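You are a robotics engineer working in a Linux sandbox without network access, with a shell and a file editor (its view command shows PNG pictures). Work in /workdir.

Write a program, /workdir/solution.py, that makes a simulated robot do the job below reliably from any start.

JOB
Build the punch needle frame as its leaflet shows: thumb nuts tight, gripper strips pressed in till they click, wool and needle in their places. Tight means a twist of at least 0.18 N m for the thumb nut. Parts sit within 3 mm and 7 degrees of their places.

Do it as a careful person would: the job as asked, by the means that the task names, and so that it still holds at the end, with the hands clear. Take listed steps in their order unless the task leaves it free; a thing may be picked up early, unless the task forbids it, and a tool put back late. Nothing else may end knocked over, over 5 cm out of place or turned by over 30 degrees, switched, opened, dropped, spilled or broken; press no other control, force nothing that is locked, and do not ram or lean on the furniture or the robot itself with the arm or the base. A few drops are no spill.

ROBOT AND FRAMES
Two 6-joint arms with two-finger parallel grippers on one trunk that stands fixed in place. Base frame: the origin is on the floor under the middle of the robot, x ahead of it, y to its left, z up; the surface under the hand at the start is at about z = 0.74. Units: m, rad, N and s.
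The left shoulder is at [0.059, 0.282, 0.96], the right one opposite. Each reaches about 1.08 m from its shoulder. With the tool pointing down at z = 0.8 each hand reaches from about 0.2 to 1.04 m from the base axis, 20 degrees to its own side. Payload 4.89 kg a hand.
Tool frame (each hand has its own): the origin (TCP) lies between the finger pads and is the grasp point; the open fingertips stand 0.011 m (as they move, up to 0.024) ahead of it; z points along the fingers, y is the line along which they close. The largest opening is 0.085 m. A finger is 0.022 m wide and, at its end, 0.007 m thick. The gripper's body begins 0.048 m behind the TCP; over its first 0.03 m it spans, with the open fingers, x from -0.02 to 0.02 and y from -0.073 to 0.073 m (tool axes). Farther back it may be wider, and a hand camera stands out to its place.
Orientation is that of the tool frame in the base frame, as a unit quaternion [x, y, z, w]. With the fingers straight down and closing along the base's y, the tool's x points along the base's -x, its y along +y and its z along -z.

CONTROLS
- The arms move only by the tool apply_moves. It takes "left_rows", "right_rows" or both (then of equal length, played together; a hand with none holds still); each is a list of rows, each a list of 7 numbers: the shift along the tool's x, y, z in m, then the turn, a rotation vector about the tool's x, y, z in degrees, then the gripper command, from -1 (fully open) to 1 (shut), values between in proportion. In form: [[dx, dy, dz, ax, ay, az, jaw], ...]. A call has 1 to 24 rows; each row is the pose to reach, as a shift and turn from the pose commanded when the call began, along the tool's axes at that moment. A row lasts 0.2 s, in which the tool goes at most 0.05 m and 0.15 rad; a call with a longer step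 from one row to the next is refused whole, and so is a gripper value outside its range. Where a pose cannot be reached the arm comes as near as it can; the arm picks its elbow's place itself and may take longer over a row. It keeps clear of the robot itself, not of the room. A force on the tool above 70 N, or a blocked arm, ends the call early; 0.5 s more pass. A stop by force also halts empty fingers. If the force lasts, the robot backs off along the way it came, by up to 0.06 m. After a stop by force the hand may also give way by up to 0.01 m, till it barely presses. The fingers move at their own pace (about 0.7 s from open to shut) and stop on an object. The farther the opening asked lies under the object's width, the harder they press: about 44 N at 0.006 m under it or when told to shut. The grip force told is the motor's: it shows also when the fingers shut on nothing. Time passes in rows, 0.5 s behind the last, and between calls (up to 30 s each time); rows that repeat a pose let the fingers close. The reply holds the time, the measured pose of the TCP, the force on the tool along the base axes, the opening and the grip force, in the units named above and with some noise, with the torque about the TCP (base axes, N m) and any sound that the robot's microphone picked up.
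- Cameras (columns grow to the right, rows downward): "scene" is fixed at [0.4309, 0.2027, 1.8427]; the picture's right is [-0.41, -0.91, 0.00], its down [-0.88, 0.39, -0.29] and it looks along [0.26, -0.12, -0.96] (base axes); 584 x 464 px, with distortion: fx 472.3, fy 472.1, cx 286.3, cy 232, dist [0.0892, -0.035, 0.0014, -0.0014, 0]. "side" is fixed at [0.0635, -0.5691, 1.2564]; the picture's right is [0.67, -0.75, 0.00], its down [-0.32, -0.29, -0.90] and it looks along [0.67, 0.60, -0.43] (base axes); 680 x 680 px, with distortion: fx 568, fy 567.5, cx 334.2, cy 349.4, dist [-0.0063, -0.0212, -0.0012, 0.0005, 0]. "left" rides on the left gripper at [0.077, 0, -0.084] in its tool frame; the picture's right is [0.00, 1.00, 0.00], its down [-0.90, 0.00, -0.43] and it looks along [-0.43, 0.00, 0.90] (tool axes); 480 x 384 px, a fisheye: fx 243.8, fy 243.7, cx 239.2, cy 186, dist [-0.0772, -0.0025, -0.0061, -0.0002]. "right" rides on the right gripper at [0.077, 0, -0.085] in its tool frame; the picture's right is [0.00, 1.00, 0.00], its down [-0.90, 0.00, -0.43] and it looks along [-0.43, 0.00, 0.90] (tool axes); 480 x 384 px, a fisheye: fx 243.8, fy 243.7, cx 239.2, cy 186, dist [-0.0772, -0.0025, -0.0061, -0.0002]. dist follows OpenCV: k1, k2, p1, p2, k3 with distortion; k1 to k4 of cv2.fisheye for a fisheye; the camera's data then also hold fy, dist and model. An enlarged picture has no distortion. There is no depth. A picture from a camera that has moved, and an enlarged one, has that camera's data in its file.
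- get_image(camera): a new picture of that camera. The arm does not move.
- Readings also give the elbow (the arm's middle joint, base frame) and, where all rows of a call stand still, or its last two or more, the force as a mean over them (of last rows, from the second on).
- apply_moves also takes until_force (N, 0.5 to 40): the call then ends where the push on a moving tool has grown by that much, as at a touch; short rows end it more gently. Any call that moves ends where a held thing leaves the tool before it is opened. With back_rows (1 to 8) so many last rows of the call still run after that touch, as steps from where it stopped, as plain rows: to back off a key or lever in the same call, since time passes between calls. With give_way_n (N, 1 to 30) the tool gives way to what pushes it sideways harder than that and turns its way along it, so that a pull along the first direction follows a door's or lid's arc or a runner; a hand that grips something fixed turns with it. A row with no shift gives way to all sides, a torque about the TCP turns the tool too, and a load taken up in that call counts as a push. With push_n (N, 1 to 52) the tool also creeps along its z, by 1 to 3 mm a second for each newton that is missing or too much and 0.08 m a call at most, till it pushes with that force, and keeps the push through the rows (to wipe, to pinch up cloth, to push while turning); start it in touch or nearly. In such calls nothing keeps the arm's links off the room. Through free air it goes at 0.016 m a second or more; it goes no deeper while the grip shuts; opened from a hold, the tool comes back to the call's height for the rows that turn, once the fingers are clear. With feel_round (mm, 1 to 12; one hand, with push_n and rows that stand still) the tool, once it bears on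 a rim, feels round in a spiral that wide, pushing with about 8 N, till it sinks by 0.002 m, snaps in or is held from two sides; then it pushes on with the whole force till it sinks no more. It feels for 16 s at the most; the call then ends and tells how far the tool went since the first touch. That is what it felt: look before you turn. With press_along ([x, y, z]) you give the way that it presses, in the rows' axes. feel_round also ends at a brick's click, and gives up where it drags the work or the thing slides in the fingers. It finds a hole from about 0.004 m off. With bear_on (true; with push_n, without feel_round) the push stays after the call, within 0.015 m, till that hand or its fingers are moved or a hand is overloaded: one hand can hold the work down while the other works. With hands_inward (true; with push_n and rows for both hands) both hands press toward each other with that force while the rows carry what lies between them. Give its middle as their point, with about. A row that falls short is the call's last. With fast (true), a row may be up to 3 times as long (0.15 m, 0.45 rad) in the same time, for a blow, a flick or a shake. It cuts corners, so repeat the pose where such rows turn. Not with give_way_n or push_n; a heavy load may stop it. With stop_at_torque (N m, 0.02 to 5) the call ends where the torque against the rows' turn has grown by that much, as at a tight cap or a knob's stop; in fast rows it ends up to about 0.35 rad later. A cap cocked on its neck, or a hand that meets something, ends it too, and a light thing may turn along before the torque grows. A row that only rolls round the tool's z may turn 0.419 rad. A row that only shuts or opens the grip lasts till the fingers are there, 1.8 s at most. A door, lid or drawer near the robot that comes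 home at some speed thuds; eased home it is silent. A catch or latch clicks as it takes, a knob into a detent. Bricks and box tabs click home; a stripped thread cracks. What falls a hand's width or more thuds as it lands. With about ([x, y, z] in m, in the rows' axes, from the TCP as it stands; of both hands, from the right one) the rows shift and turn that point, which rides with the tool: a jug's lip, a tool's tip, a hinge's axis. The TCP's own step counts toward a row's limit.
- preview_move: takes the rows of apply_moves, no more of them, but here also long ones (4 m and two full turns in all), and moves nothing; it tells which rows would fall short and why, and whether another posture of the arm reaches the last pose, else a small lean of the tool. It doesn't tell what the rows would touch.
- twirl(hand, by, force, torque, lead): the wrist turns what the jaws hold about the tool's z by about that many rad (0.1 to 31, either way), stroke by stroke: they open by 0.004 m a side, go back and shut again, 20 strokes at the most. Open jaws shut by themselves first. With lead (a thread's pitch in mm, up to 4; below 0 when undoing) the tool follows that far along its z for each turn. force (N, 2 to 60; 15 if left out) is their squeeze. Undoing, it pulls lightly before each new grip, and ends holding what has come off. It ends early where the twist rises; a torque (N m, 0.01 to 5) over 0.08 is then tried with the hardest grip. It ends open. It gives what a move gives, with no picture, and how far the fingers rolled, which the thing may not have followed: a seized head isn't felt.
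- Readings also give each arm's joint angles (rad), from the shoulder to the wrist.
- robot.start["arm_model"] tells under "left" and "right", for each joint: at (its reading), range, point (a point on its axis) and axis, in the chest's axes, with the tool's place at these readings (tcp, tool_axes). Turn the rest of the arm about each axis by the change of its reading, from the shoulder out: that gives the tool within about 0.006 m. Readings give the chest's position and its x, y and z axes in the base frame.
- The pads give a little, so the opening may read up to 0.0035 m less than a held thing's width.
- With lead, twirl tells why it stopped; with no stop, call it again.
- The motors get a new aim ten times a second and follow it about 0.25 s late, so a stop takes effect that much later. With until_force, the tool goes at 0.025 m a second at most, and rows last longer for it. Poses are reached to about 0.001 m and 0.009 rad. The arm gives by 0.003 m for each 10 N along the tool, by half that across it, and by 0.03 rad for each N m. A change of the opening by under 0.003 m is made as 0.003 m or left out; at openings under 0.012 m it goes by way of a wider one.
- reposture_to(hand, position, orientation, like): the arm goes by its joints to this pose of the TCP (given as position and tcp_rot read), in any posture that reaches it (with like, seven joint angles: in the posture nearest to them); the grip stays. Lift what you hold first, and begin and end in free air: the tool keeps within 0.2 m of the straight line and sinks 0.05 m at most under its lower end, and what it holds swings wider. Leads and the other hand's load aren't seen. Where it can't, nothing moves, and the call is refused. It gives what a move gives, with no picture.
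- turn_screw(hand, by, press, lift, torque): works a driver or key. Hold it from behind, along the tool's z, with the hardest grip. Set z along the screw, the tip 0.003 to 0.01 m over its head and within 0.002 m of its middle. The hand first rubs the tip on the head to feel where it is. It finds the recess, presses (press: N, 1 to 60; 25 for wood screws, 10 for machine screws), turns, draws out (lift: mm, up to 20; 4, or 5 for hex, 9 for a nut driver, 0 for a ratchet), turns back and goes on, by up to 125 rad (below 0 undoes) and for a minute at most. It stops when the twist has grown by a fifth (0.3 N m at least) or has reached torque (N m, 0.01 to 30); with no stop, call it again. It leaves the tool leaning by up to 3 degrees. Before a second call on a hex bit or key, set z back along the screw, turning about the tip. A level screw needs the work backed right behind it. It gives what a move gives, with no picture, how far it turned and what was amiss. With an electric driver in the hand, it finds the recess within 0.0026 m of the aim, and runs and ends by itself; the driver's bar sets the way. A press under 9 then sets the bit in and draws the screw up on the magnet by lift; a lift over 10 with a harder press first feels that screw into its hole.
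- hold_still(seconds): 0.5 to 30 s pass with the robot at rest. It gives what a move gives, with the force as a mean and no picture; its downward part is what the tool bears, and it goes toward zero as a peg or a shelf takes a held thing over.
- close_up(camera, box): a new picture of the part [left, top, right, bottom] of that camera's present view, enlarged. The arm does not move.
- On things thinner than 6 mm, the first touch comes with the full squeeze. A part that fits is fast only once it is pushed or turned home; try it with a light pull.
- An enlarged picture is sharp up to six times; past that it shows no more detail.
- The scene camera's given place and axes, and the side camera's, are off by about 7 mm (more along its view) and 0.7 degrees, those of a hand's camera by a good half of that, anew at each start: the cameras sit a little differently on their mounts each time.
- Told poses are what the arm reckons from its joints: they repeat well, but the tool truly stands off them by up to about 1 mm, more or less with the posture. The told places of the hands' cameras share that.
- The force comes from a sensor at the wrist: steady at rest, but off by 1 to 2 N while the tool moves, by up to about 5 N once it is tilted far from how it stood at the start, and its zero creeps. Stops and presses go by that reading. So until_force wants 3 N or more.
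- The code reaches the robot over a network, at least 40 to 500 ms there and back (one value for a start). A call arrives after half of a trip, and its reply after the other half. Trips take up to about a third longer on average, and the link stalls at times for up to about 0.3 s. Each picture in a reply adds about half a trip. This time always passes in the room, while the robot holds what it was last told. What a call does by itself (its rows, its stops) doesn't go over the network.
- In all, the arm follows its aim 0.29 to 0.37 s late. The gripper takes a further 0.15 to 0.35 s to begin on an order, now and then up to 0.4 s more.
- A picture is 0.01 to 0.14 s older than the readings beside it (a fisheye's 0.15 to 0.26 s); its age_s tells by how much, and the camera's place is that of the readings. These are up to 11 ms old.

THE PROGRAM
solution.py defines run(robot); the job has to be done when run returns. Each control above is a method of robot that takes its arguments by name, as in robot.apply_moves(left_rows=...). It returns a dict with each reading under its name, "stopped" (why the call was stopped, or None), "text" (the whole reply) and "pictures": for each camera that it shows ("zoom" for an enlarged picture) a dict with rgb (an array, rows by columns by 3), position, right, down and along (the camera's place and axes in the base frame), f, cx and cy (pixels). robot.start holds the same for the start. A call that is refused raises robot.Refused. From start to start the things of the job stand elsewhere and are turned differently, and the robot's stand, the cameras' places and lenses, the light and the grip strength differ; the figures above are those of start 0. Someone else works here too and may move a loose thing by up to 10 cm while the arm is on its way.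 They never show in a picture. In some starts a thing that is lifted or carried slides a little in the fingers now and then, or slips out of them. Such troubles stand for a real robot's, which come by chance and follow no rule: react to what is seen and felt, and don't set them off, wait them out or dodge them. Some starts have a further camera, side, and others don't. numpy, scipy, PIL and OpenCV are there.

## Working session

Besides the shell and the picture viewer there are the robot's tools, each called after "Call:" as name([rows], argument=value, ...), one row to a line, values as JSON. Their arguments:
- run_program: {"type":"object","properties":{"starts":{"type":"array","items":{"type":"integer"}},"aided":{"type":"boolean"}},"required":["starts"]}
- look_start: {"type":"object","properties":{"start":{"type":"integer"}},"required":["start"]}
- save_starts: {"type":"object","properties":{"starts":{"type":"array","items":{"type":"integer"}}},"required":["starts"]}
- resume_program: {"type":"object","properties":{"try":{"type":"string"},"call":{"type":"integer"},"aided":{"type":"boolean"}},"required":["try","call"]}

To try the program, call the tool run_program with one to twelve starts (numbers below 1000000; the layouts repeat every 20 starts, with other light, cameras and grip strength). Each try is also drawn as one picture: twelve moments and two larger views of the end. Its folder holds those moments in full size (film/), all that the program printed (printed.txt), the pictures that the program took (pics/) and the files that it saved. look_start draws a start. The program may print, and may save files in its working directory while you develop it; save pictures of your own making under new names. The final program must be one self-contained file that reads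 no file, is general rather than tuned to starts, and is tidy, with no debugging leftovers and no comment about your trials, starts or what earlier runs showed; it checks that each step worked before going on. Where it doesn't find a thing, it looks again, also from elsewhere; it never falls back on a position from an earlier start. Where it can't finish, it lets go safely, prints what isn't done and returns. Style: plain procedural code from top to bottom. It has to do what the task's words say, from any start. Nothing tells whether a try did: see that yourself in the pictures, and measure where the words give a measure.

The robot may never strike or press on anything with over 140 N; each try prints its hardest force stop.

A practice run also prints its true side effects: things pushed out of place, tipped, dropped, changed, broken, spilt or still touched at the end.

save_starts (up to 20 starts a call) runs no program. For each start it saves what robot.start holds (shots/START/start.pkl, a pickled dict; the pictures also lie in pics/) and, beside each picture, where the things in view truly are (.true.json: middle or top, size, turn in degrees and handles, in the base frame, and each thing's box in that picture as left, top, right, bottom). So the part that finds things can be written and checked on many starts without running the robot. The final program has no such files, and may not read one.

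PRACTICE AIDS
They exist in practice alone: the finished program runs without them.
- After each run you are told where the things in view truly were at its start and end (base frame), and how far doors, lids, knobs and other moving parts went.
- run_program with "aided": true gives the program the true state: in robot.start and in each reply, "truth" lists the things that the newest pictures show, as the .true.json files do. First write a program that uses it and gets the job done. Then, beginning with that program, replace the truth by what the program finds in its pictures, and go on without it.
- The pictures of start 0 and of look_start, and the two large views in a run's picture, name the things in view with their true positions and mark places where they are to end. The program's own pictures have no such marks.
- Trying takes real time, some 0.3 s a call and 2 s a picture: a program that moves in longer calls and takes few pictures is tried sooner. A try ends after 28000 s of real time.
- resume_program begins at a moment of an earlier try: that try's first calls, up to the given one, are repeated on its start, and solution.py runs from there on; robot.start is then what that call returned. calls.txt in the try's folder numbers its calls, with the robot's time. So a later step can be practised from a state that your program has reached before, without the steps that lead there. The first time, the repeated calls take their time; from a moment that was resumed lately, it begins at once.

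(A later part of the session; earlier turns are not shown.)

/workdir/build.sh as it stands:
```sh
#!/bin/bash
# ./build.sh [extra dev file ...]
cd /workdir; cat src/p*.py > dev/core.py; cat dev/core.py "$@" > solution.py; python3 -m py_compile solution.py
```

View /tmp/s.png

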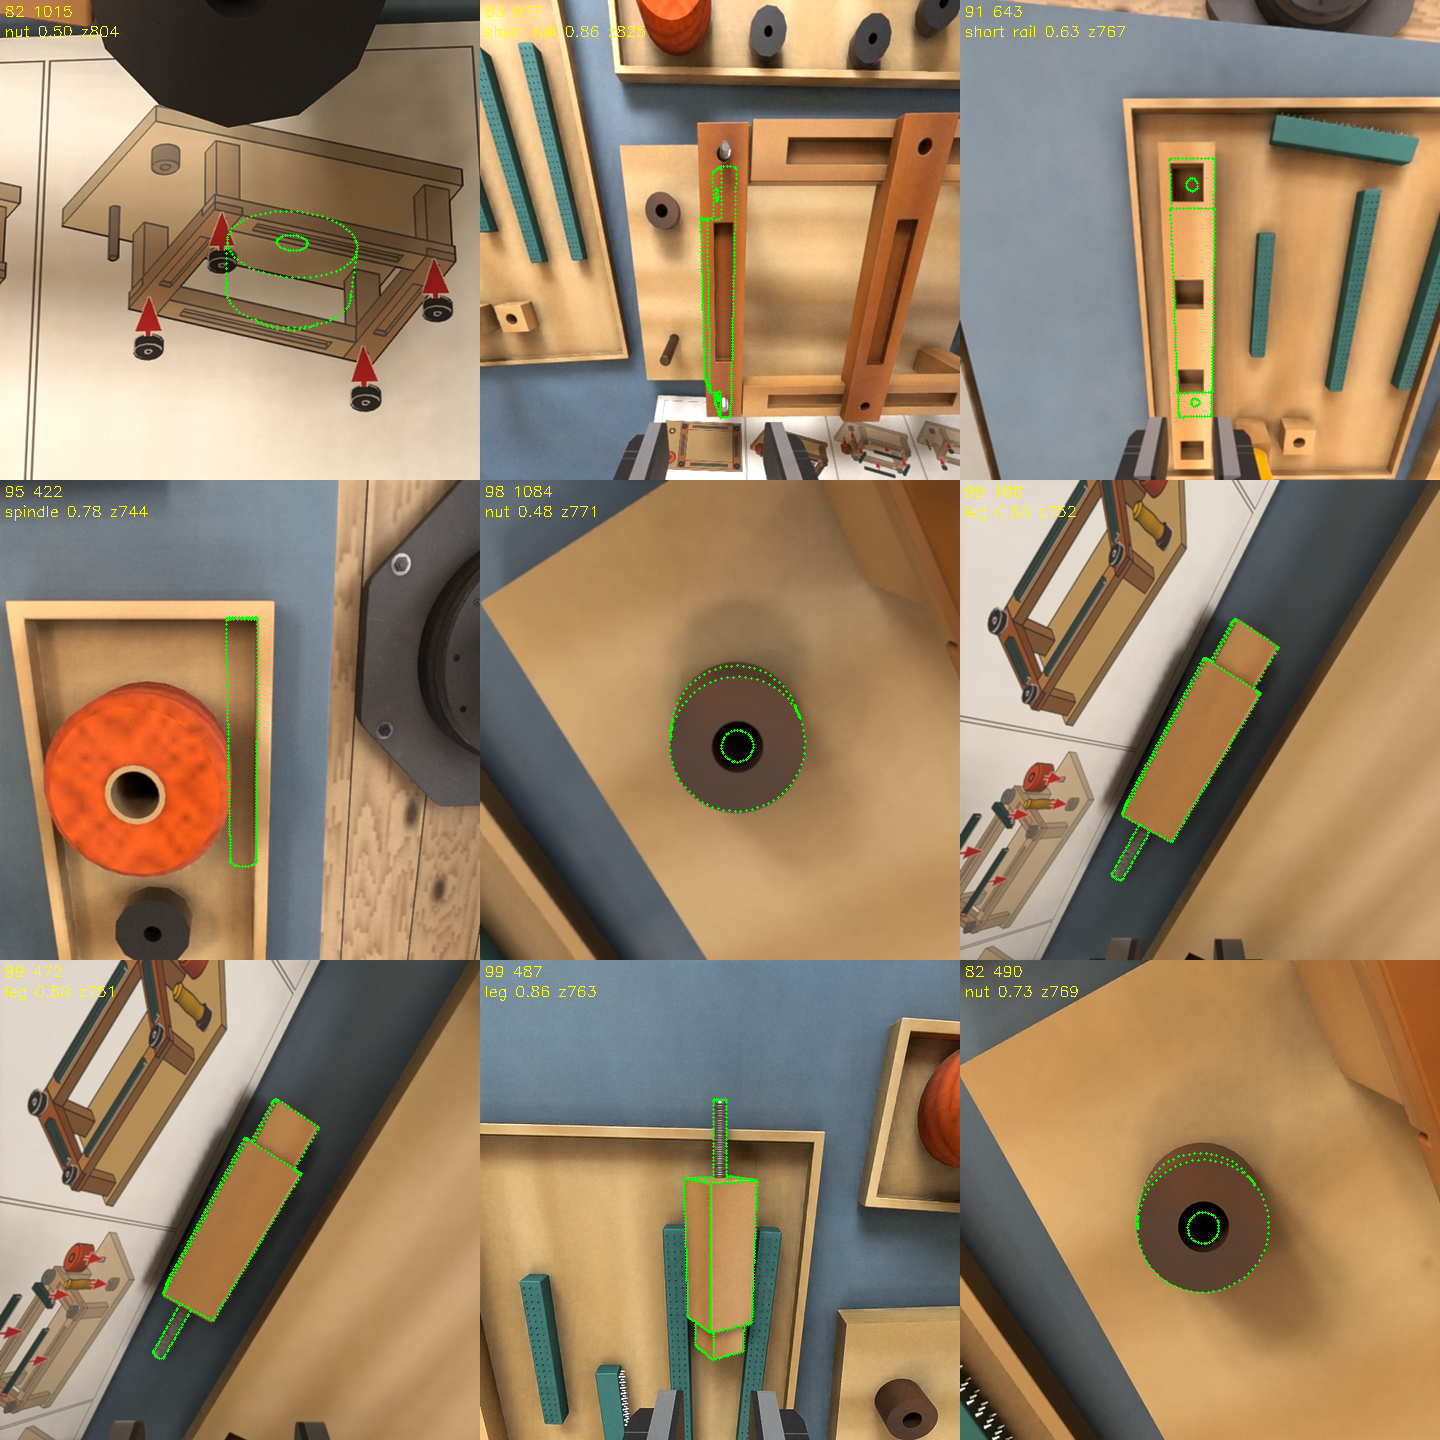

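```bash
cd /workdir && ./build.sh && wc -l src/*.py solution.py && cat src/p0_shapes.py
```

```text
   333 src/p0_shapes.py
   249 src/p1_arm.py
   548 src/p2_see.py
   240 src/p3_plan.py
   493 src/p4_job.py
  1863 solution.py
  3726 total
"""Builds the punch needle frame of the leaflet with two arms, guided by the hand cameras.

Poses are 4 x 4 matrices in the robot's base frame. Every thing is a set of simple blocks, which
serve both to find it in a picture and to keep the hands clear of it.
"""
import itertools
from contextlib import suppress

import cv2
import numpy as np
from numpy.linalg import inv, norm
from scipy.optimize import least_squares, linprog
from scipy.spatial.transform import Rotation


class Setback(Exception):
    """A step did not come out as planned."""


# ---------------------------------------------------------------- geometry

def pose(place=(0, 0, 0), turn=(0, 0, 0)):
    T = np.eye(4)
    T[:3, :3] = Rotation.from_rotvec(turn).as_matrix()
    T[:3, 3] = place
    return T


def flat(x, y, z, yaw=0.0):
    return pose((x, y, z), (0, 0, yaw))


def put(T, points):
    return np.asarray(points, float) @ T[:3, :3].T + T[:3, 3]


def turn_of(T):
    return Rotation.from_matrix(T[..., :3, :3]).as_rotvec()


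def shifted(T, shift):
    T = T.copy()
    T[..., :3, 3] += shift
    return T


def turned(T, turn, about):
    """The pose after a turn (base axes) about a point."""
    return pose(about, turn) @ shifted(T, -np.asarray(about))


def unit(v):
    return v / np.maximum(norm(v, axis=-1, keepdims=True), 1e-12)


def grid(*axes):
    return np.stack(np.meshgrid(*axes, indexing="ij"), -1).reshape(-1, len(axes))


def box(length, width, bottom, top, x=0, y=0):
    """A block, from sizes in mm: its middle, its half sizes in m, and 0 for square."""
    return np.array([x, y, (bottom + top) / 2, length / 2, width / 2, (top - bottom) / 2, 0]) / 1000


def rod(across, bottom, top, x=0, y=0, tapering_to=None):
    """An upright round block: as a box, with the lower and upper radius, and 1 for round."""
    return box(across, tapering_to or across, bottom, top, x, y) + [0, 0, 0, 0, 0, 0, 1]


def lathe(*profile):
    """The round blocks of a turned part, from pairs of diameter and height in mm."""
    return [rod(d0, z0, z1, tapering_to=d1) for (d0, z0), (d1, z1) in zip(profile, profile[1:]) if z1 > z0]


def pack(bodies):
    """The blocks of (blocks, pose) pairs as arrays of middles, axes, half sizes and roundness."""
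    blocks = np.vstack([b for b, _ in bodies])
    half, is_round = blocks[:, 3:6].copy(), blocks[:, 6] > 0
    half[is_round, :2] = half[is_round, :2].mean(1, keepdims=True)
    return (np.vstack([put(T, b[:, :3]) for b, T in bodies]),
            np.vstack([np.tile(T[:3, :3], (len(b), 1, 1)) for b, T in bodies]), half, is_round)


def largest(triples):
    return np.maximum(np.maximum(triples[..., 0], triples[..., 1]), triples[..., 2])


def distances(packed, points):
    """How far each point lies outside each block; negative inside."""
    middle, axes, half, is_round = packed
    local = np.abs((points - middle[:, None]) @ axes)
    local[is_round, :, 0] = norm(local[is_round, :, :2], axis=-1)
    local[is_round, :, 1] = 0
    over = local - half[:, None]
    return np.sqrt(np.maximum(over, 0) ** 2 @ np.ones(3)) + np.minimum(largest(over), 0)


def near(packed, point, radius):
    keep = distances(packed, np.reshape(point, (1, 3)))[:, 0] < radius
    return tuple(a[keep] for a in packed)


def hidden(packed, points, eye, skin):
    """Which points the blocks, thinned by skin, hide from the eye."""
    middle, axes, half, is_round = packed
    half = np.maximum(half[:, None] - skin, 1e-5)
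    start, ray = (points - middle[:, None]) @ axes, (eye - points) @ axes + 1e-12
    a, b = (-half - start) / ray, (half - start) / ray
    enter, leave = np.minimum(a, b), np.maximum(a, b)
    s, r = start[is_round, :, :2], ray[is_round, :, :2]
    square = (r * r).sum(-1)
    mid = -(s * r).sum(-1) / square
    chord = np.sqrt(np.maximum(mid ** 2 - ((s * s).sum(-1) - half[is_round, :, 0] ** 2) / square, 0))
    enter[is_round, :, :2], leave[is_round, :, :2] = (mid - chord)[..., None], (mid + chord)[..., None]
    return (np.minimum(-largest(-leave), 1) > np.maximum(largest(enter), 0)).any(0)


def shell(block, spacing, inset=0.0):
    """Points on the faces of a block, moved inward by inset."""
    half = np.maximum(block[3:6] - inset, 1e-6)
    counts = np.ceil(2 * half / spacing - 0.01).astype(int) + 1
    points = grid(*[np.linspace(-1, 1, n) for n in counts])
    points = points[np.abs(points).max(1) == 1]
    if block[6]:
        rim = np.abs(points[:, :2]).max(1, keepdims=True)
        radius = np.interp(points[:, 2:], [-1, 1], half[:2])
        return block[:3] + np.c_[unit(points[:, :2]) * rim * radius, points[:, 2] * half[2]]
    return block[:3] + points * half


def stroke(a, b, spacing):
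    """Points along a straight edge, each with the edge's direction."""
    count = max(2, round(norm(b - a) / spacing))
    along = (np.arange(count)[:, None] + 0.5) / count
    return np.c_[a + along * (b - a), np.tile(unit(b - a), (count, 1))]


def block_edges(block, spacing):
    """Points, directions and outward directions along the edges of a block."""
    middle, half, found = block[:3], block[3:6], []
    if block[6]:
        for side, radius in zip((-1, 1), half[:2]):
            angles = np.linspace(0, 2 * np.pi, max(16, int(6.3 * radius / spacing)), endpoint=False)
            out = np.c_[np.cos(angles), np.sin(angles), 0 * angles]
            up = np.array([0, 0, side])
            found.append(np.c_[middle + radius * out + up * half[2], np.cross(up, out), out, 0 * out + up])
        return np.vstack(found)
    for axis, sign_v, sign_w in itertools.product(range(3), (-1, 1), (-1, 1)):
        u, v, w = np.roll(np.eye(3), -axis, 0) * [[1], [sign_v], [sign_w]]
        line = stroke(middle + (v + w - u) * half, middle + (v + w + u) * half, spacing)
        found.append(np.c_[line, np.tile(np.r_[v, w], (len(line), 1))])
    return np.vstack(found)


WOOD = ((0.03, -0.02, -0.25), (0.1, 0.14, 0.7))


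def model(solids, holes=(), tint=WOOD, folds=2, tumbles=(), rims=None):
    """A kind of thing. tint: its log red/green, blue/green and green against the base's wood,
    and their spreads. folds: in how many turns about its z it is the same. tumbles: how it may lie
    when upset. rims: the only edges of a smoothly turned part, as diameters and heights."""
    solids = np.array(solids)
    own = pack([(solids, np.eye(4))])
    hull = np.vstack([shell(b, 0.012) for b in solids])
    size = np.ptp(hull, axis=0).max()
    spacing = np.clip(size / 80, 0.0012, 0.003)
    edges = np.vstack([block_edges(b, spacing) for b in solids])
    for a, b in ((1, -1), (-1, 1)):
        beside = edges[:, :3] + 3e-4 * (a * edges[:, 6:9] + b * edges[:, 9:])
        edges = edges[distances(own, beside).min(0) > 0]
    if rims:
        edges = np.vstack([np.split(block_edges(rod(across, z, z), spacing), 2)[0] for across, z in rims])
    skin = np.vstack([shell(b, np.clip(size / 30, 0.003, 0.01 if size > 0.28 else 0.005)) for b in solids])
    skin = skin[norm(skin[:, None] - edges[:, :3], axis=-1).min(1) > 0.002]
    skin = skin[(distances(own, skin) < 1e-4).sum(0) <= 1]
    for hole in holes:
        rim = block_edges(hole, spacing / 2)
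        edges = np.vstack([edges, rim[np.abs(rim[:, 2] - hole[2]) > hole[5] - 1e-6]])
        skin = skin[distances(pack([(hole[None], np.eye(4))]), skin)[0] > 0.001]
    rests = []
    for turn in ((0, 0, 0), *tumbles):
        lying = put(pose(turn=turn), hull)
        low, high = lying.min(0), lying.max(0)
        rests.append(pose((*-(low + high)[:2] / 2, -low[2]), turn))
    return dict(solids=solids, own=own, hull=hull, size=size, spacing=spacing, edges=edges[:, :6],
                skin=skin, core=np.vstack([shell(b, size / 12, 0.0015) for b in solids]), tint=np.array(tint), folds=folds, rests=rests,
                middle=(hull.min(0) + hull.max(0)) / 2)


def tray(length, width, height):
    walls = [box(5, width, 0, height, x=s * (length - 5) / 2) for s in (-1, 1)]
    walls += [box(length - 10, 5, 0, height, y=s * (width - 5) / 2) for s in (-1, 1)]
    return model([box(length - 10, width - 10, 0, 6), *walls])


# ---------------------------------------------------------------- the kit

TABLE = 0.74
UP = np.array([0, 0, 1.0])
TOPPLED = ((0, np.pi / 2, 0),)
ROLLED = ((np.pi / 2, 0, 0), (np.pi, 0, 0))
CORNERS = [(x, y) for y in (85, -85) for x in (-147, 83)]
SPINDLE_HOLE, NEEDLE_HOLDER = (135, 60), (135, -60)
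SOCKETS = [("leg", flat(x, -0.085, 0.01)) for x in (-0.108, -0.036, 0.036, 0.108)]
SOCKETS += [("spindle", flat(0.1, 0.015, 0.009)), ("needle", flat(0.1, -0.03, 0.01))]
FIXTURES = ("base", "wide tray", "narrow tray")
TEAL = ((-0.6, 0.3, -0.5), (0.2, 0.14, 0.7))
KINDS = {
    "base": model([box(340, 220, -24, 0), rod(28, 0, 22, *NEEDLE_HOLDER)],
                  [box(20.7, 20.7, -18, 0, x, y) for x, y in CORNERS]
                  + [rod(10.5, -19, 0, *SPINDLE_HOLE), rod(10.5, 0, 22, *NEEDLE_HOLDER)],
                  tint=((0, 0, -0.1), (0.22, 0.25, 0.9)), folds=1),
    "wide tray": tray(310, 250, 15.5),
    "narrow tray": tray(342, 80.5, 14),
    "rack": model([box(260, 36, 6, 28, 0, -85), box(28, 28, 6, 28, 100, 15), box(28, 28, 6, 46, 100, -30)]),
    "leg": model([box(20, 20, 0, 18), box(26, 26, 18, 92), rod(6, 92, 126)],
                 tint=((0.12, -0.11, -0.3), (0.09, 0.13, 0.6)), folds=4, tumbles=TOPPLED),
    "spindle": model([rod(10, 0, 85)], tint=((0.08, 0.02, -0.95), (0.1, 0.16, 0.55)), folds=12, tumbles=TOPPLED),
    "long rail": model([box(260, 30, 0, 10), box(200, 30, 10, 20)],
                       [box(157, 13, 14, 20), rod(7.5, 0, 10, -115), rod(7.5, 0, 10, 115)],
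                       tint=((0.13, -0.1, -0.42), (0.09, 0.12, 0.6)), tumbles=ROLLED),
    "short rail": model([box(140, 30, 0, 10), box(200, 30, 10, 20)],
                        [box(96, 13, 14, 20), rod(7.5, 10, 20, -85), rod(7.5, 10, 20, 85)],
                        tint=((0.31, -0.22, -0.75), (0.11, 0.22, 0.6)), tumbles=ROLLED),
    "nut": model([rod(18, 0, 4), rod(27.6, 4, 16)], [rod(6.5, 0, 16)],
                 tint=((-0.12, 0.28, -1.15), (0.14, 0.2, 0.6)), folds=12, tumbles=ROLLED),
    "long strip": model([box(155, 12, 0, 14)], tint=TEAL, tumbles=ROLLED[:1]),
    "short strip": model([box(95, 12, 0, 14)], tint=TEAL, tumbles=ROLLED[:1]),
    "wool": model(lathe((46, 0), (54, 4), (54, 37), (44, 42)), [rod(13.7, 0, 42)],
                  tint=((0.57, -0.28, -0.65), (0.18, 0.28, 0.6)), folds=12, tumbles=TOPPLED),
    "needle": model(lathe((3.7, 0), (3.7, 20), (9.7, 20), (9.7, 36), (17, 36), (20, 40), (21, 78), (17.3, 97),
                          (21, 112), (17.4, 115), (13.8, 118)),
                    tint=((0.03, -0.9, -0.05), (0.13, 0.42, 0.6)), folds=12, tumbles=TOPPLED,
                    rims=((20, 40), (21, 112), (13.8, 118))),
}

# ---------------------------------------------------------------- what is known of the room

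things, lost = [], []


def add(name, T):
    """A new thing. hand and grip tell who holds it and how, origin where it was taken from; seat is
    its pose on the base once it is mounted, ideal the pose that it is meant to have there."""
    things.append(dict(name=name, kind=KINDS[name], pose=T, hand=None, grip=None, seat=None, ideal=None,
                       origin=T, trouble=0))
    return things[-1]


def forget(thing):
    things[:] = [t for t in things if t is not thing]


def lose(thing):
    """Notes that a part is no longer where it was thought to be."""
    forget(thing)
    lost.append(thing)


def named(*names):
    return [t for t in things if t["name"] in names]


def riders(thing):
    """What is mounted on a thing."""
    return [t for t in things if t["seat"] is not None] if thing["name"] == "base" else []


def move(thing, T):
    thing["pose"] = T
    for rider in riders(thing):
        rider["pose"] = T @ rider["seat"]


def held_by(hand):
    return next((t for t in things if t["hand"] == hand), None)


def middle_of(thing):
    return put(thing["pose"], thing["kind"]["middle"])


def length_of(thing):
    """The level direction in which a thing lies; for one that stands, straight ahead."""
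    length = thing["pose"][:3, 2 if thing["kind"]["folds"] > 2 else 0]
    return unit(length * [1, 1, 0] * np.copysign(1, length[0])) if abs(length[2]) < 0.7 else np.array([1.0, 0, 0])


def obstacles(left_out=None, more=()):
    """The table, the leaflet that leans behind the base, and the things that are not held."""
    bodies = [(box(4000, 4000, -100, 0)[None], flat(0, 0, TABLE)), *more]
    for base in named("base"):
        bodies.append((box(560, 20, 0, 320, y=10)[None], base["pose"] @ pose((0, 0.13, -0.024), (-0.47, 0, 0))))
    return pack(bodies + [(t["kind"]["solids"], t["pose"]) for t in things if not t["hand"] and t is not left_out])


def is_over(fixture, points):
    slab = fixture["kind"]["solids"][0]
    return (np.abs(put(inv(fixture["pose"]), points)[..., :2]) < slab[3:5]).all(-1)


def floor_at(points):
    """The height of the table, tray floor or base under each point."""
    heights = np.full(len(points), TABLE)
    for fixture in named(*FIXTURES):
        heights[is_over(fixture, np.c_[points[:, :2], heights])] = TABLE + 2 * fixture["kind"]["solids"][0, 5]
    return heights


def come_to_rest(kind, T):
    """The pose of a thing that is laid, as at T, on whatever low things there are."""
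    points, middle = put(T, np.vstack([kind["hull"], kind["edges"][::2, :3]])), put(T, kind["middle"])
    packed, ground = near(obstacles(), middle, kind["size"]), floor_at(points)
    for height in TABLE + np.arange(0.007, 0.05, 0.002):
        ground[distances(packed, np.c_[points[:, :2], 0 * ground + height]).min(0) < 0] = height + 0.001
    arms = np.c_[0 * ground + 1, (points - middle)[:, :2]]
    lift, dx, dy = linprog([1, 0, 0], -arms, points[:, 2] - ground, bounds=[(-1, 1), (-0.5, 0.5), (-0.5, 0.5)]).x
    return shifted(turned(T, (dy, -dx, 0), middle), lift * UP)


def sunk_in(thing, other):
    """How much of a thing would lie inside another."""
    points = put(inv(other["pose"]) @ thing["pose"], thing["kind"]["core"])
    return (distances(other["kind"]["own"], points).min(0) < 0).mean()


def has_room(thing):
    """Whether a thing can be where it seems to be, beside the things that are known."""
    in_socket = thing["pose"][2, 2] > 0.9 and thing["name"] in dict(SOCKETS)
    return all(max(sunk_in(thing, t), sunk_in(t, thing)) < 0.2 for t in things
               if t is not thing and not (in_socket and t["name"] == "rack"))
```

```bash
cd /workdir && cat src/p1_arm.py
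```

```text
# ---------------------------------------------------------------- the arms

HANDS = {"left": 1, "right": -1}
OTHER = {"left": "right", "right": "left"}
DOWN = pose(turn=(0, np.pi, 0))
LEANS = [(0, 0, 0)] + [(size * np.cos(a), size * np.sin(a), 0) for size in (0.2, 0.4, 0.6) for a in np.arange(8) * np.pi / 4]
WIDEST, GIVE = 0.085, 0.0003
link, readings, tool, aim, jaws, clicks = {}, {}, {}, {}, {}, []


def note(reply):
    """Takes in the readings of a reply; held things move with their hands."""
    readings.update(reply)
    for hand in HANDS:
        turn = Rotation.from_quat(readings[hand + "_tcp_rot"]).as_rotvec()
        tool[hand] = pose(readings[hand + "_position"], turn)
        if "snap" in str(reply.get("heard")):
            clicks.append(tool[hand][:3, 3])
    for thing in things:
        if thing["hand"]:
            thing["pose"] = tool[thing["hand"]] @ thing["grip"]
    return reply


def clicked(thing):
    """Whether it is a strip, and a click has been heard while a hand worked there."""
    return "strip" in thing["name"] and any(norm(click - middle_of(thing)) < 0.075 for click in clicks)


def call(control, **arguments):
    try:
        return note(getattr(link["robot"], control)(**arguments))
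    except link["robot"].Refused as refusal:
        raise Setback(f"{control} was refused: {refusal}")


def posture(hand, poses):
    """For tool poses: the reach to spare, the last joint's angle, the arm's heading, and points
    along wrist and forearm. The spare reach is negative where a joint would near its limit."""
    side, z = HANDS[hand], poses[:, :3, 2]
    shoulder = np.array([0.06, 0.42 * side, 0.96])
    wrist = poses[:, :3, 3] - 0.242 * z
    out = wrist - shoulder
    radius = norm(out[:, :2], axis=1)
    heading = np.arctan2(out[:, 1], out[:, 0]) + side * np.arcsin(0.1336 / np.maximum(radius, 0.14))
    across = np.c_[-np.sin(heading), np.cos(heading), 0 * heading]
    ahead = unit(np.cross(z, across))
    knuckle = wrist - 0.0997 * ahead
    forearm = knuckle + 0.1336 * side * across
    stretch = norm(forearm - shoulder, axis=1)
    roll = np.arctan2(-(poses[:, :3, 0] * np.cross(z, ahead)).sum(1), -(poses[:, :3, 0] * ahead).sum(1))
    sound = ((np.abs(roll) < 2.95) & (np.abs((z * across).sum(1)) < 0.93) & (stretch > 0.27)
             & (radius > 0.25) & (np.abs(heading) < 1.7) & (ahead[:, 2] > -0.9))
    joints = np.stack([wrist + 0.08 * z, wrist, knuckle, forearm], 1)
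    return np.where(sound, 0.8155 - stretch, -1), roll, heading, joints


def fingertip(opening):
    """How far the fingertips stand ahead of the TCP."""
    return 0.011 + 0.935 * (np.sqrt(0.05715 ** 2 - (opening / 2 - 0.0049) ** 2) - 0.043)


def gripper(opening):
    """The gripper's blocks in the tool frame: fingertips, fingers, knuckles, then palm, body and camera."""
    gap, tip = opening * 500, fingertip(opening) * 1000
    pairs = [(22, 7, tip - 6, tip, gap + 3.5), (22, 13, tip - 40, tip - 6, gap + 6.5),
             (39, 30, tip - 58, tip - 38, gap + 16), (39, 50, -90, tip - 58, 40 + gap / 5)]
    return np.array([box(*pair[:4], y=side * pair[4]) for pair in pairs for side in (-1, 1)]
                    + [box(40, 50, -70, -48), box(60, 75, -100, -62), rod(80, -170, -100),
                       box(34, 30, -115, -75, 83), box(50, 40, -125, -105, 50), box(24, 40, -120, -75, -48)])


def gripper_balls(opening, known={}):
    """The gripper as balls in the tool frame: rows of x, y, z and radius."""
    key = round(opening * 2000)
    if key not in known:
        sizes = [(0.005, 0.0008)] * 2 + [(0.008, 0.0025)] * 2 + [(0.018, 0.009)] * 4 + [(0.008, 0.004)] + [(0.024, 0.012)] * 5
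        shells = [(shell(block, *size), size[1]) for block, size in zip(gripper(key / 2000), sizes)]
        known[key] = np.vstack([np.c_[points, np.full(len(points), radius)] for points, radius in shells])
    return known[key]


def clearance(packed, T, balls, enough):
    """The least gap between balls that ride at pose T and the blocks, up to enough."""
    points, least = put(T, balls[:, :3]), enough
    middle = points.mean(0)
    packed = near(packed, middle, (norm(points - middle, axis=1) + balls[:, 3]).max() + enough)
    if len(packed[0]):
        least = min(least, (distances(packed, points) - balls[:, 3]).min())
    return least


def arm_clearance(packed, joints):
    return distances(packed, joints.reshape(-1, 3)).min(0).reshape(len(joints), -1).min(1) - 0.06


def hand_balls(hand):
    """The hand as it is now, with what it holds."""
    balls, load = gripper_balls(readings[hand + "_opening"]), held_by(hand)
    if load:
        points = put(load["grip"], load["kind"]["hull"])
        balls = np.vstack([balls, np.c_[points, np.full(len(points), 0.002)]])
    return balls


def slide(start, end, step):
    """Poses along a straight line and the shortest turn."""
    turn, shift = turn_of(end @ inv(start)), end[:3, 3] - start[:3, 3]
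    count = int(max(norm(shift) / step, norm(turn) / 0.1)) + 1
    return [shifted(turned(start, turn * k / count, start[:3, 3]), shift * k / count) for k in range(1, count + 1)]


def glide(hand, start, end, step):
    """Poses along a straight line, turning the way round that keeps the wrist within its range."""
    _, roll, heading, _ = posture(hand, np.array([start, end]))
    ends = []
    for T in (start, end):
        lean = unit(np.cross(-UP, T[:3, 2])) * np.arccos(np.clip(-T[2, 2], -1, 1))
        level = pose(turn=-lean) @ T @ DOWN
        ends.append(np.r_[T[:3, 3], lean, np.arctan2(level[1, 0], level[0, 0])])
    change = ends[1] - ends[0]
    change[6] += 2 * np.pi * round((np.diff(heading - roll)[0] - change[6]) / (2 * np.pi))
    count = int(max(norm(change[:3]) / step, (norm(change[3:6]) + abs(change[6])) / 0.135)) + 1
    steps = [ends[0] + change * k / count for k in range(1, count + 1)]
    return [pose(s[:3], s[3:6]) @ flat(0, 0, 0, s[6]) @ DOWN for s in steps]


def rows(hand, poses):
    steps = inv(aim[hand]) @ np.array(poses)
    jaw = np.full(len(steps), np.clip(1 - 2 * jaws[hand] / WIDEST, -1, 1))
    return {hand + "_rows": np.c_[steps[:, :3, 3], np.degrees(turn_of(steps)), jaw].tolist()}


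def apart(a, b):
    """The distance and the angle between two poses."""
    return norm(a[:3, 3] - b[:3, 3]), norm(turn_of(a @ inv(b)))


def holds(hand, thing):
    return readings[hand + "_opening"] > thing["width"] - 0.0055 and readings[hand + "_grip_force"] > 3


def steer(hand, poses, **options):
    """Sends the hand through the poses and checks its load; returns why it was stopped, if it was."""
    stopped, load = call("apply_moves", **rows(hand, poses), **options)["stopped"], held_by(hand)
    if load and not holds(hand, load):
        aim[hand] = tool[hand]
        lose(load)
        raise Setback(f"the {load['name']} has slipped out")
    return stopped


def follow(hand, poses):
    """Moves through free air and comes to rest."""
    poses = list(poses) + [poses[-1]]
    for first in range(0, len(poses), 22):
        stretch = poses[first:first + 22]
        stopped = steer(hand, stretch)
        aim[hand] = stretch[-1]
        off, askew = apart(aim[hand], tool[hand])
        if stopped or off > 0.0015 or askew > 0.015:
            aim[hand] = tool[hand]
        if stopped or off > 0.015 or askew > 0.1:
            raise Setback(f"the {hand} hand did not get through: {stopped or 'it fell short'}")


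def feel(hand, shift, force=5.0, step=0.005):
    """Moves in a straight line until something is touched; returns the length that was left."""
    start, way = aim[hand], unit(shift)
    poses = slide(start, shifted(start, shift), max(step, norm(shift) / 23))
    if not steer(hand, poses, until_force=force):
        aim[hand] = poses[-1]
        return 0.0
    gone = (tool[hand] - start)[:3, 3] @ way
    aim[hand] = shifted(start, gone * way)
    return max(norm(shift) - gone, 1e-4)


def rise(hand, height):
    """Lifts the hand by feel; False if something holds it down."""
    return feel(hand, height * UP, 8) == 0


def press(hand, force, seconds, shift=(0, 0, 0), **options):
    """Presses straight down with that force, moving by shift meanwhile, then eases off."""
    shares = np.clip(np.linspace(-0.4, 1, round(seconds * 5)), 0, 1)
    poses = [shifted(aim[hand], share * np.array(shift)) for share in shares]
    stopped = steer(hand, poses, push_n=force, press_along=(-aim[hand][2, :3]).tolist(), **options)
    bearing = shifted(aim[hand], (tool[hand] - aim[hand])[:3, 3])
    aim[hand] = bearing
    if not stopped:
        aim[hand] = shifted(bearing, -GIVE * readings[hand + "_contact_force"][2] * UP)
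        follow(hand, [bearing])


def set_jaws(hand, opening):
    jaws[hand] = opening
    if call("apply_moves", **rows(hand, [aim[hand]] * 2))["stopped"]:
        aim[hand] = tool[hand]
    return readings[hand + "_opening"]


def ways_to(hand, goal):
    """Ways to the goal that rise, cross and sink again: the lowest first."""
    start, step = aim[hand], 0.022 if held_by(hand) else 0.04
    shoulder = np.array([0.06, 0.42 * HANDS[hand], 0.96])
    for height in np.arange(min(start[2, 3], goal[2, 3]), 1.25, 0.02):
        for inward in (0, 0.03, 0.08):
            tops = []
            for T in (start, goal):
                rise = max(height - T[2, 3], 0)
                back = unit((shoulder - T[:3, 3]) * [1, 1, 0]) * min(inward, rise)
                tops.append(shifted(T, rise * UP + back))
            yield slide(start, tops[0], 0.75 * step), glide(hand, *tops, step), slide(tops[1], goal, 0.75 * step)


def hand_bodies(hand):
    """The hand and what it holds, as blocks with their poses."""
    loads = [(t["kind"]["solids"], t["pose"]) for t in things if t["hand"] == hand]
    return [(gripper(readings[hand + "_opening"]), tool[hand])] + loads


def travel(hand, goal, alone=True):
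    """Takes the hand, with its load, to the goal by a way that is clear and within reach."""
    if alone:
        park(OTHER[hand])
    packed, balls = obstacles(more=hand_bodies(OTHER[hand])), hand_balls(hand)
    at_ends = [clearance(packed, T, balls, 0.012) - 0.002 for T in (aim[hand], goal)]
    for up, across, down in ways_to(hand, goal):
        way = np.array([aim[hand], *up, *across, *down])
        spare, roll, _, joints = posture(hand, way)
        if spare.min() < min(spare[0], 0) or np.abs(np.diff(roll)).max() > 1:
            continue
        if arm_clearance(packed, joints).min() < 0:
            continue
        stages = (([up[-1], *across], 0.012), ([aim[hand], *up], at_ends[0]), ([across[-1], *down], at_ends[1]))
        if all(clearance(packed, T, balls, needed) >= needed for poses, needed in stages
               for a, b in zip(poses, poses[1:]) for T in slide(a, b, 0.014)):
            moving = [b for a, b in zip(way, way[1:]) if sum(apart(a, b)) > 1e-6]
            return follow(hand, moving or [goal])
    raise Setback(f"the {hand} hand has no clear way")


def park(hand):
    resting = flat(0.38, 0.56 * HANDS[hand], 1.1) @ DOWN
    if apart(aim[hand], resting)[0] > 0.02:
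        travel(hand, resting, alone=False)
```

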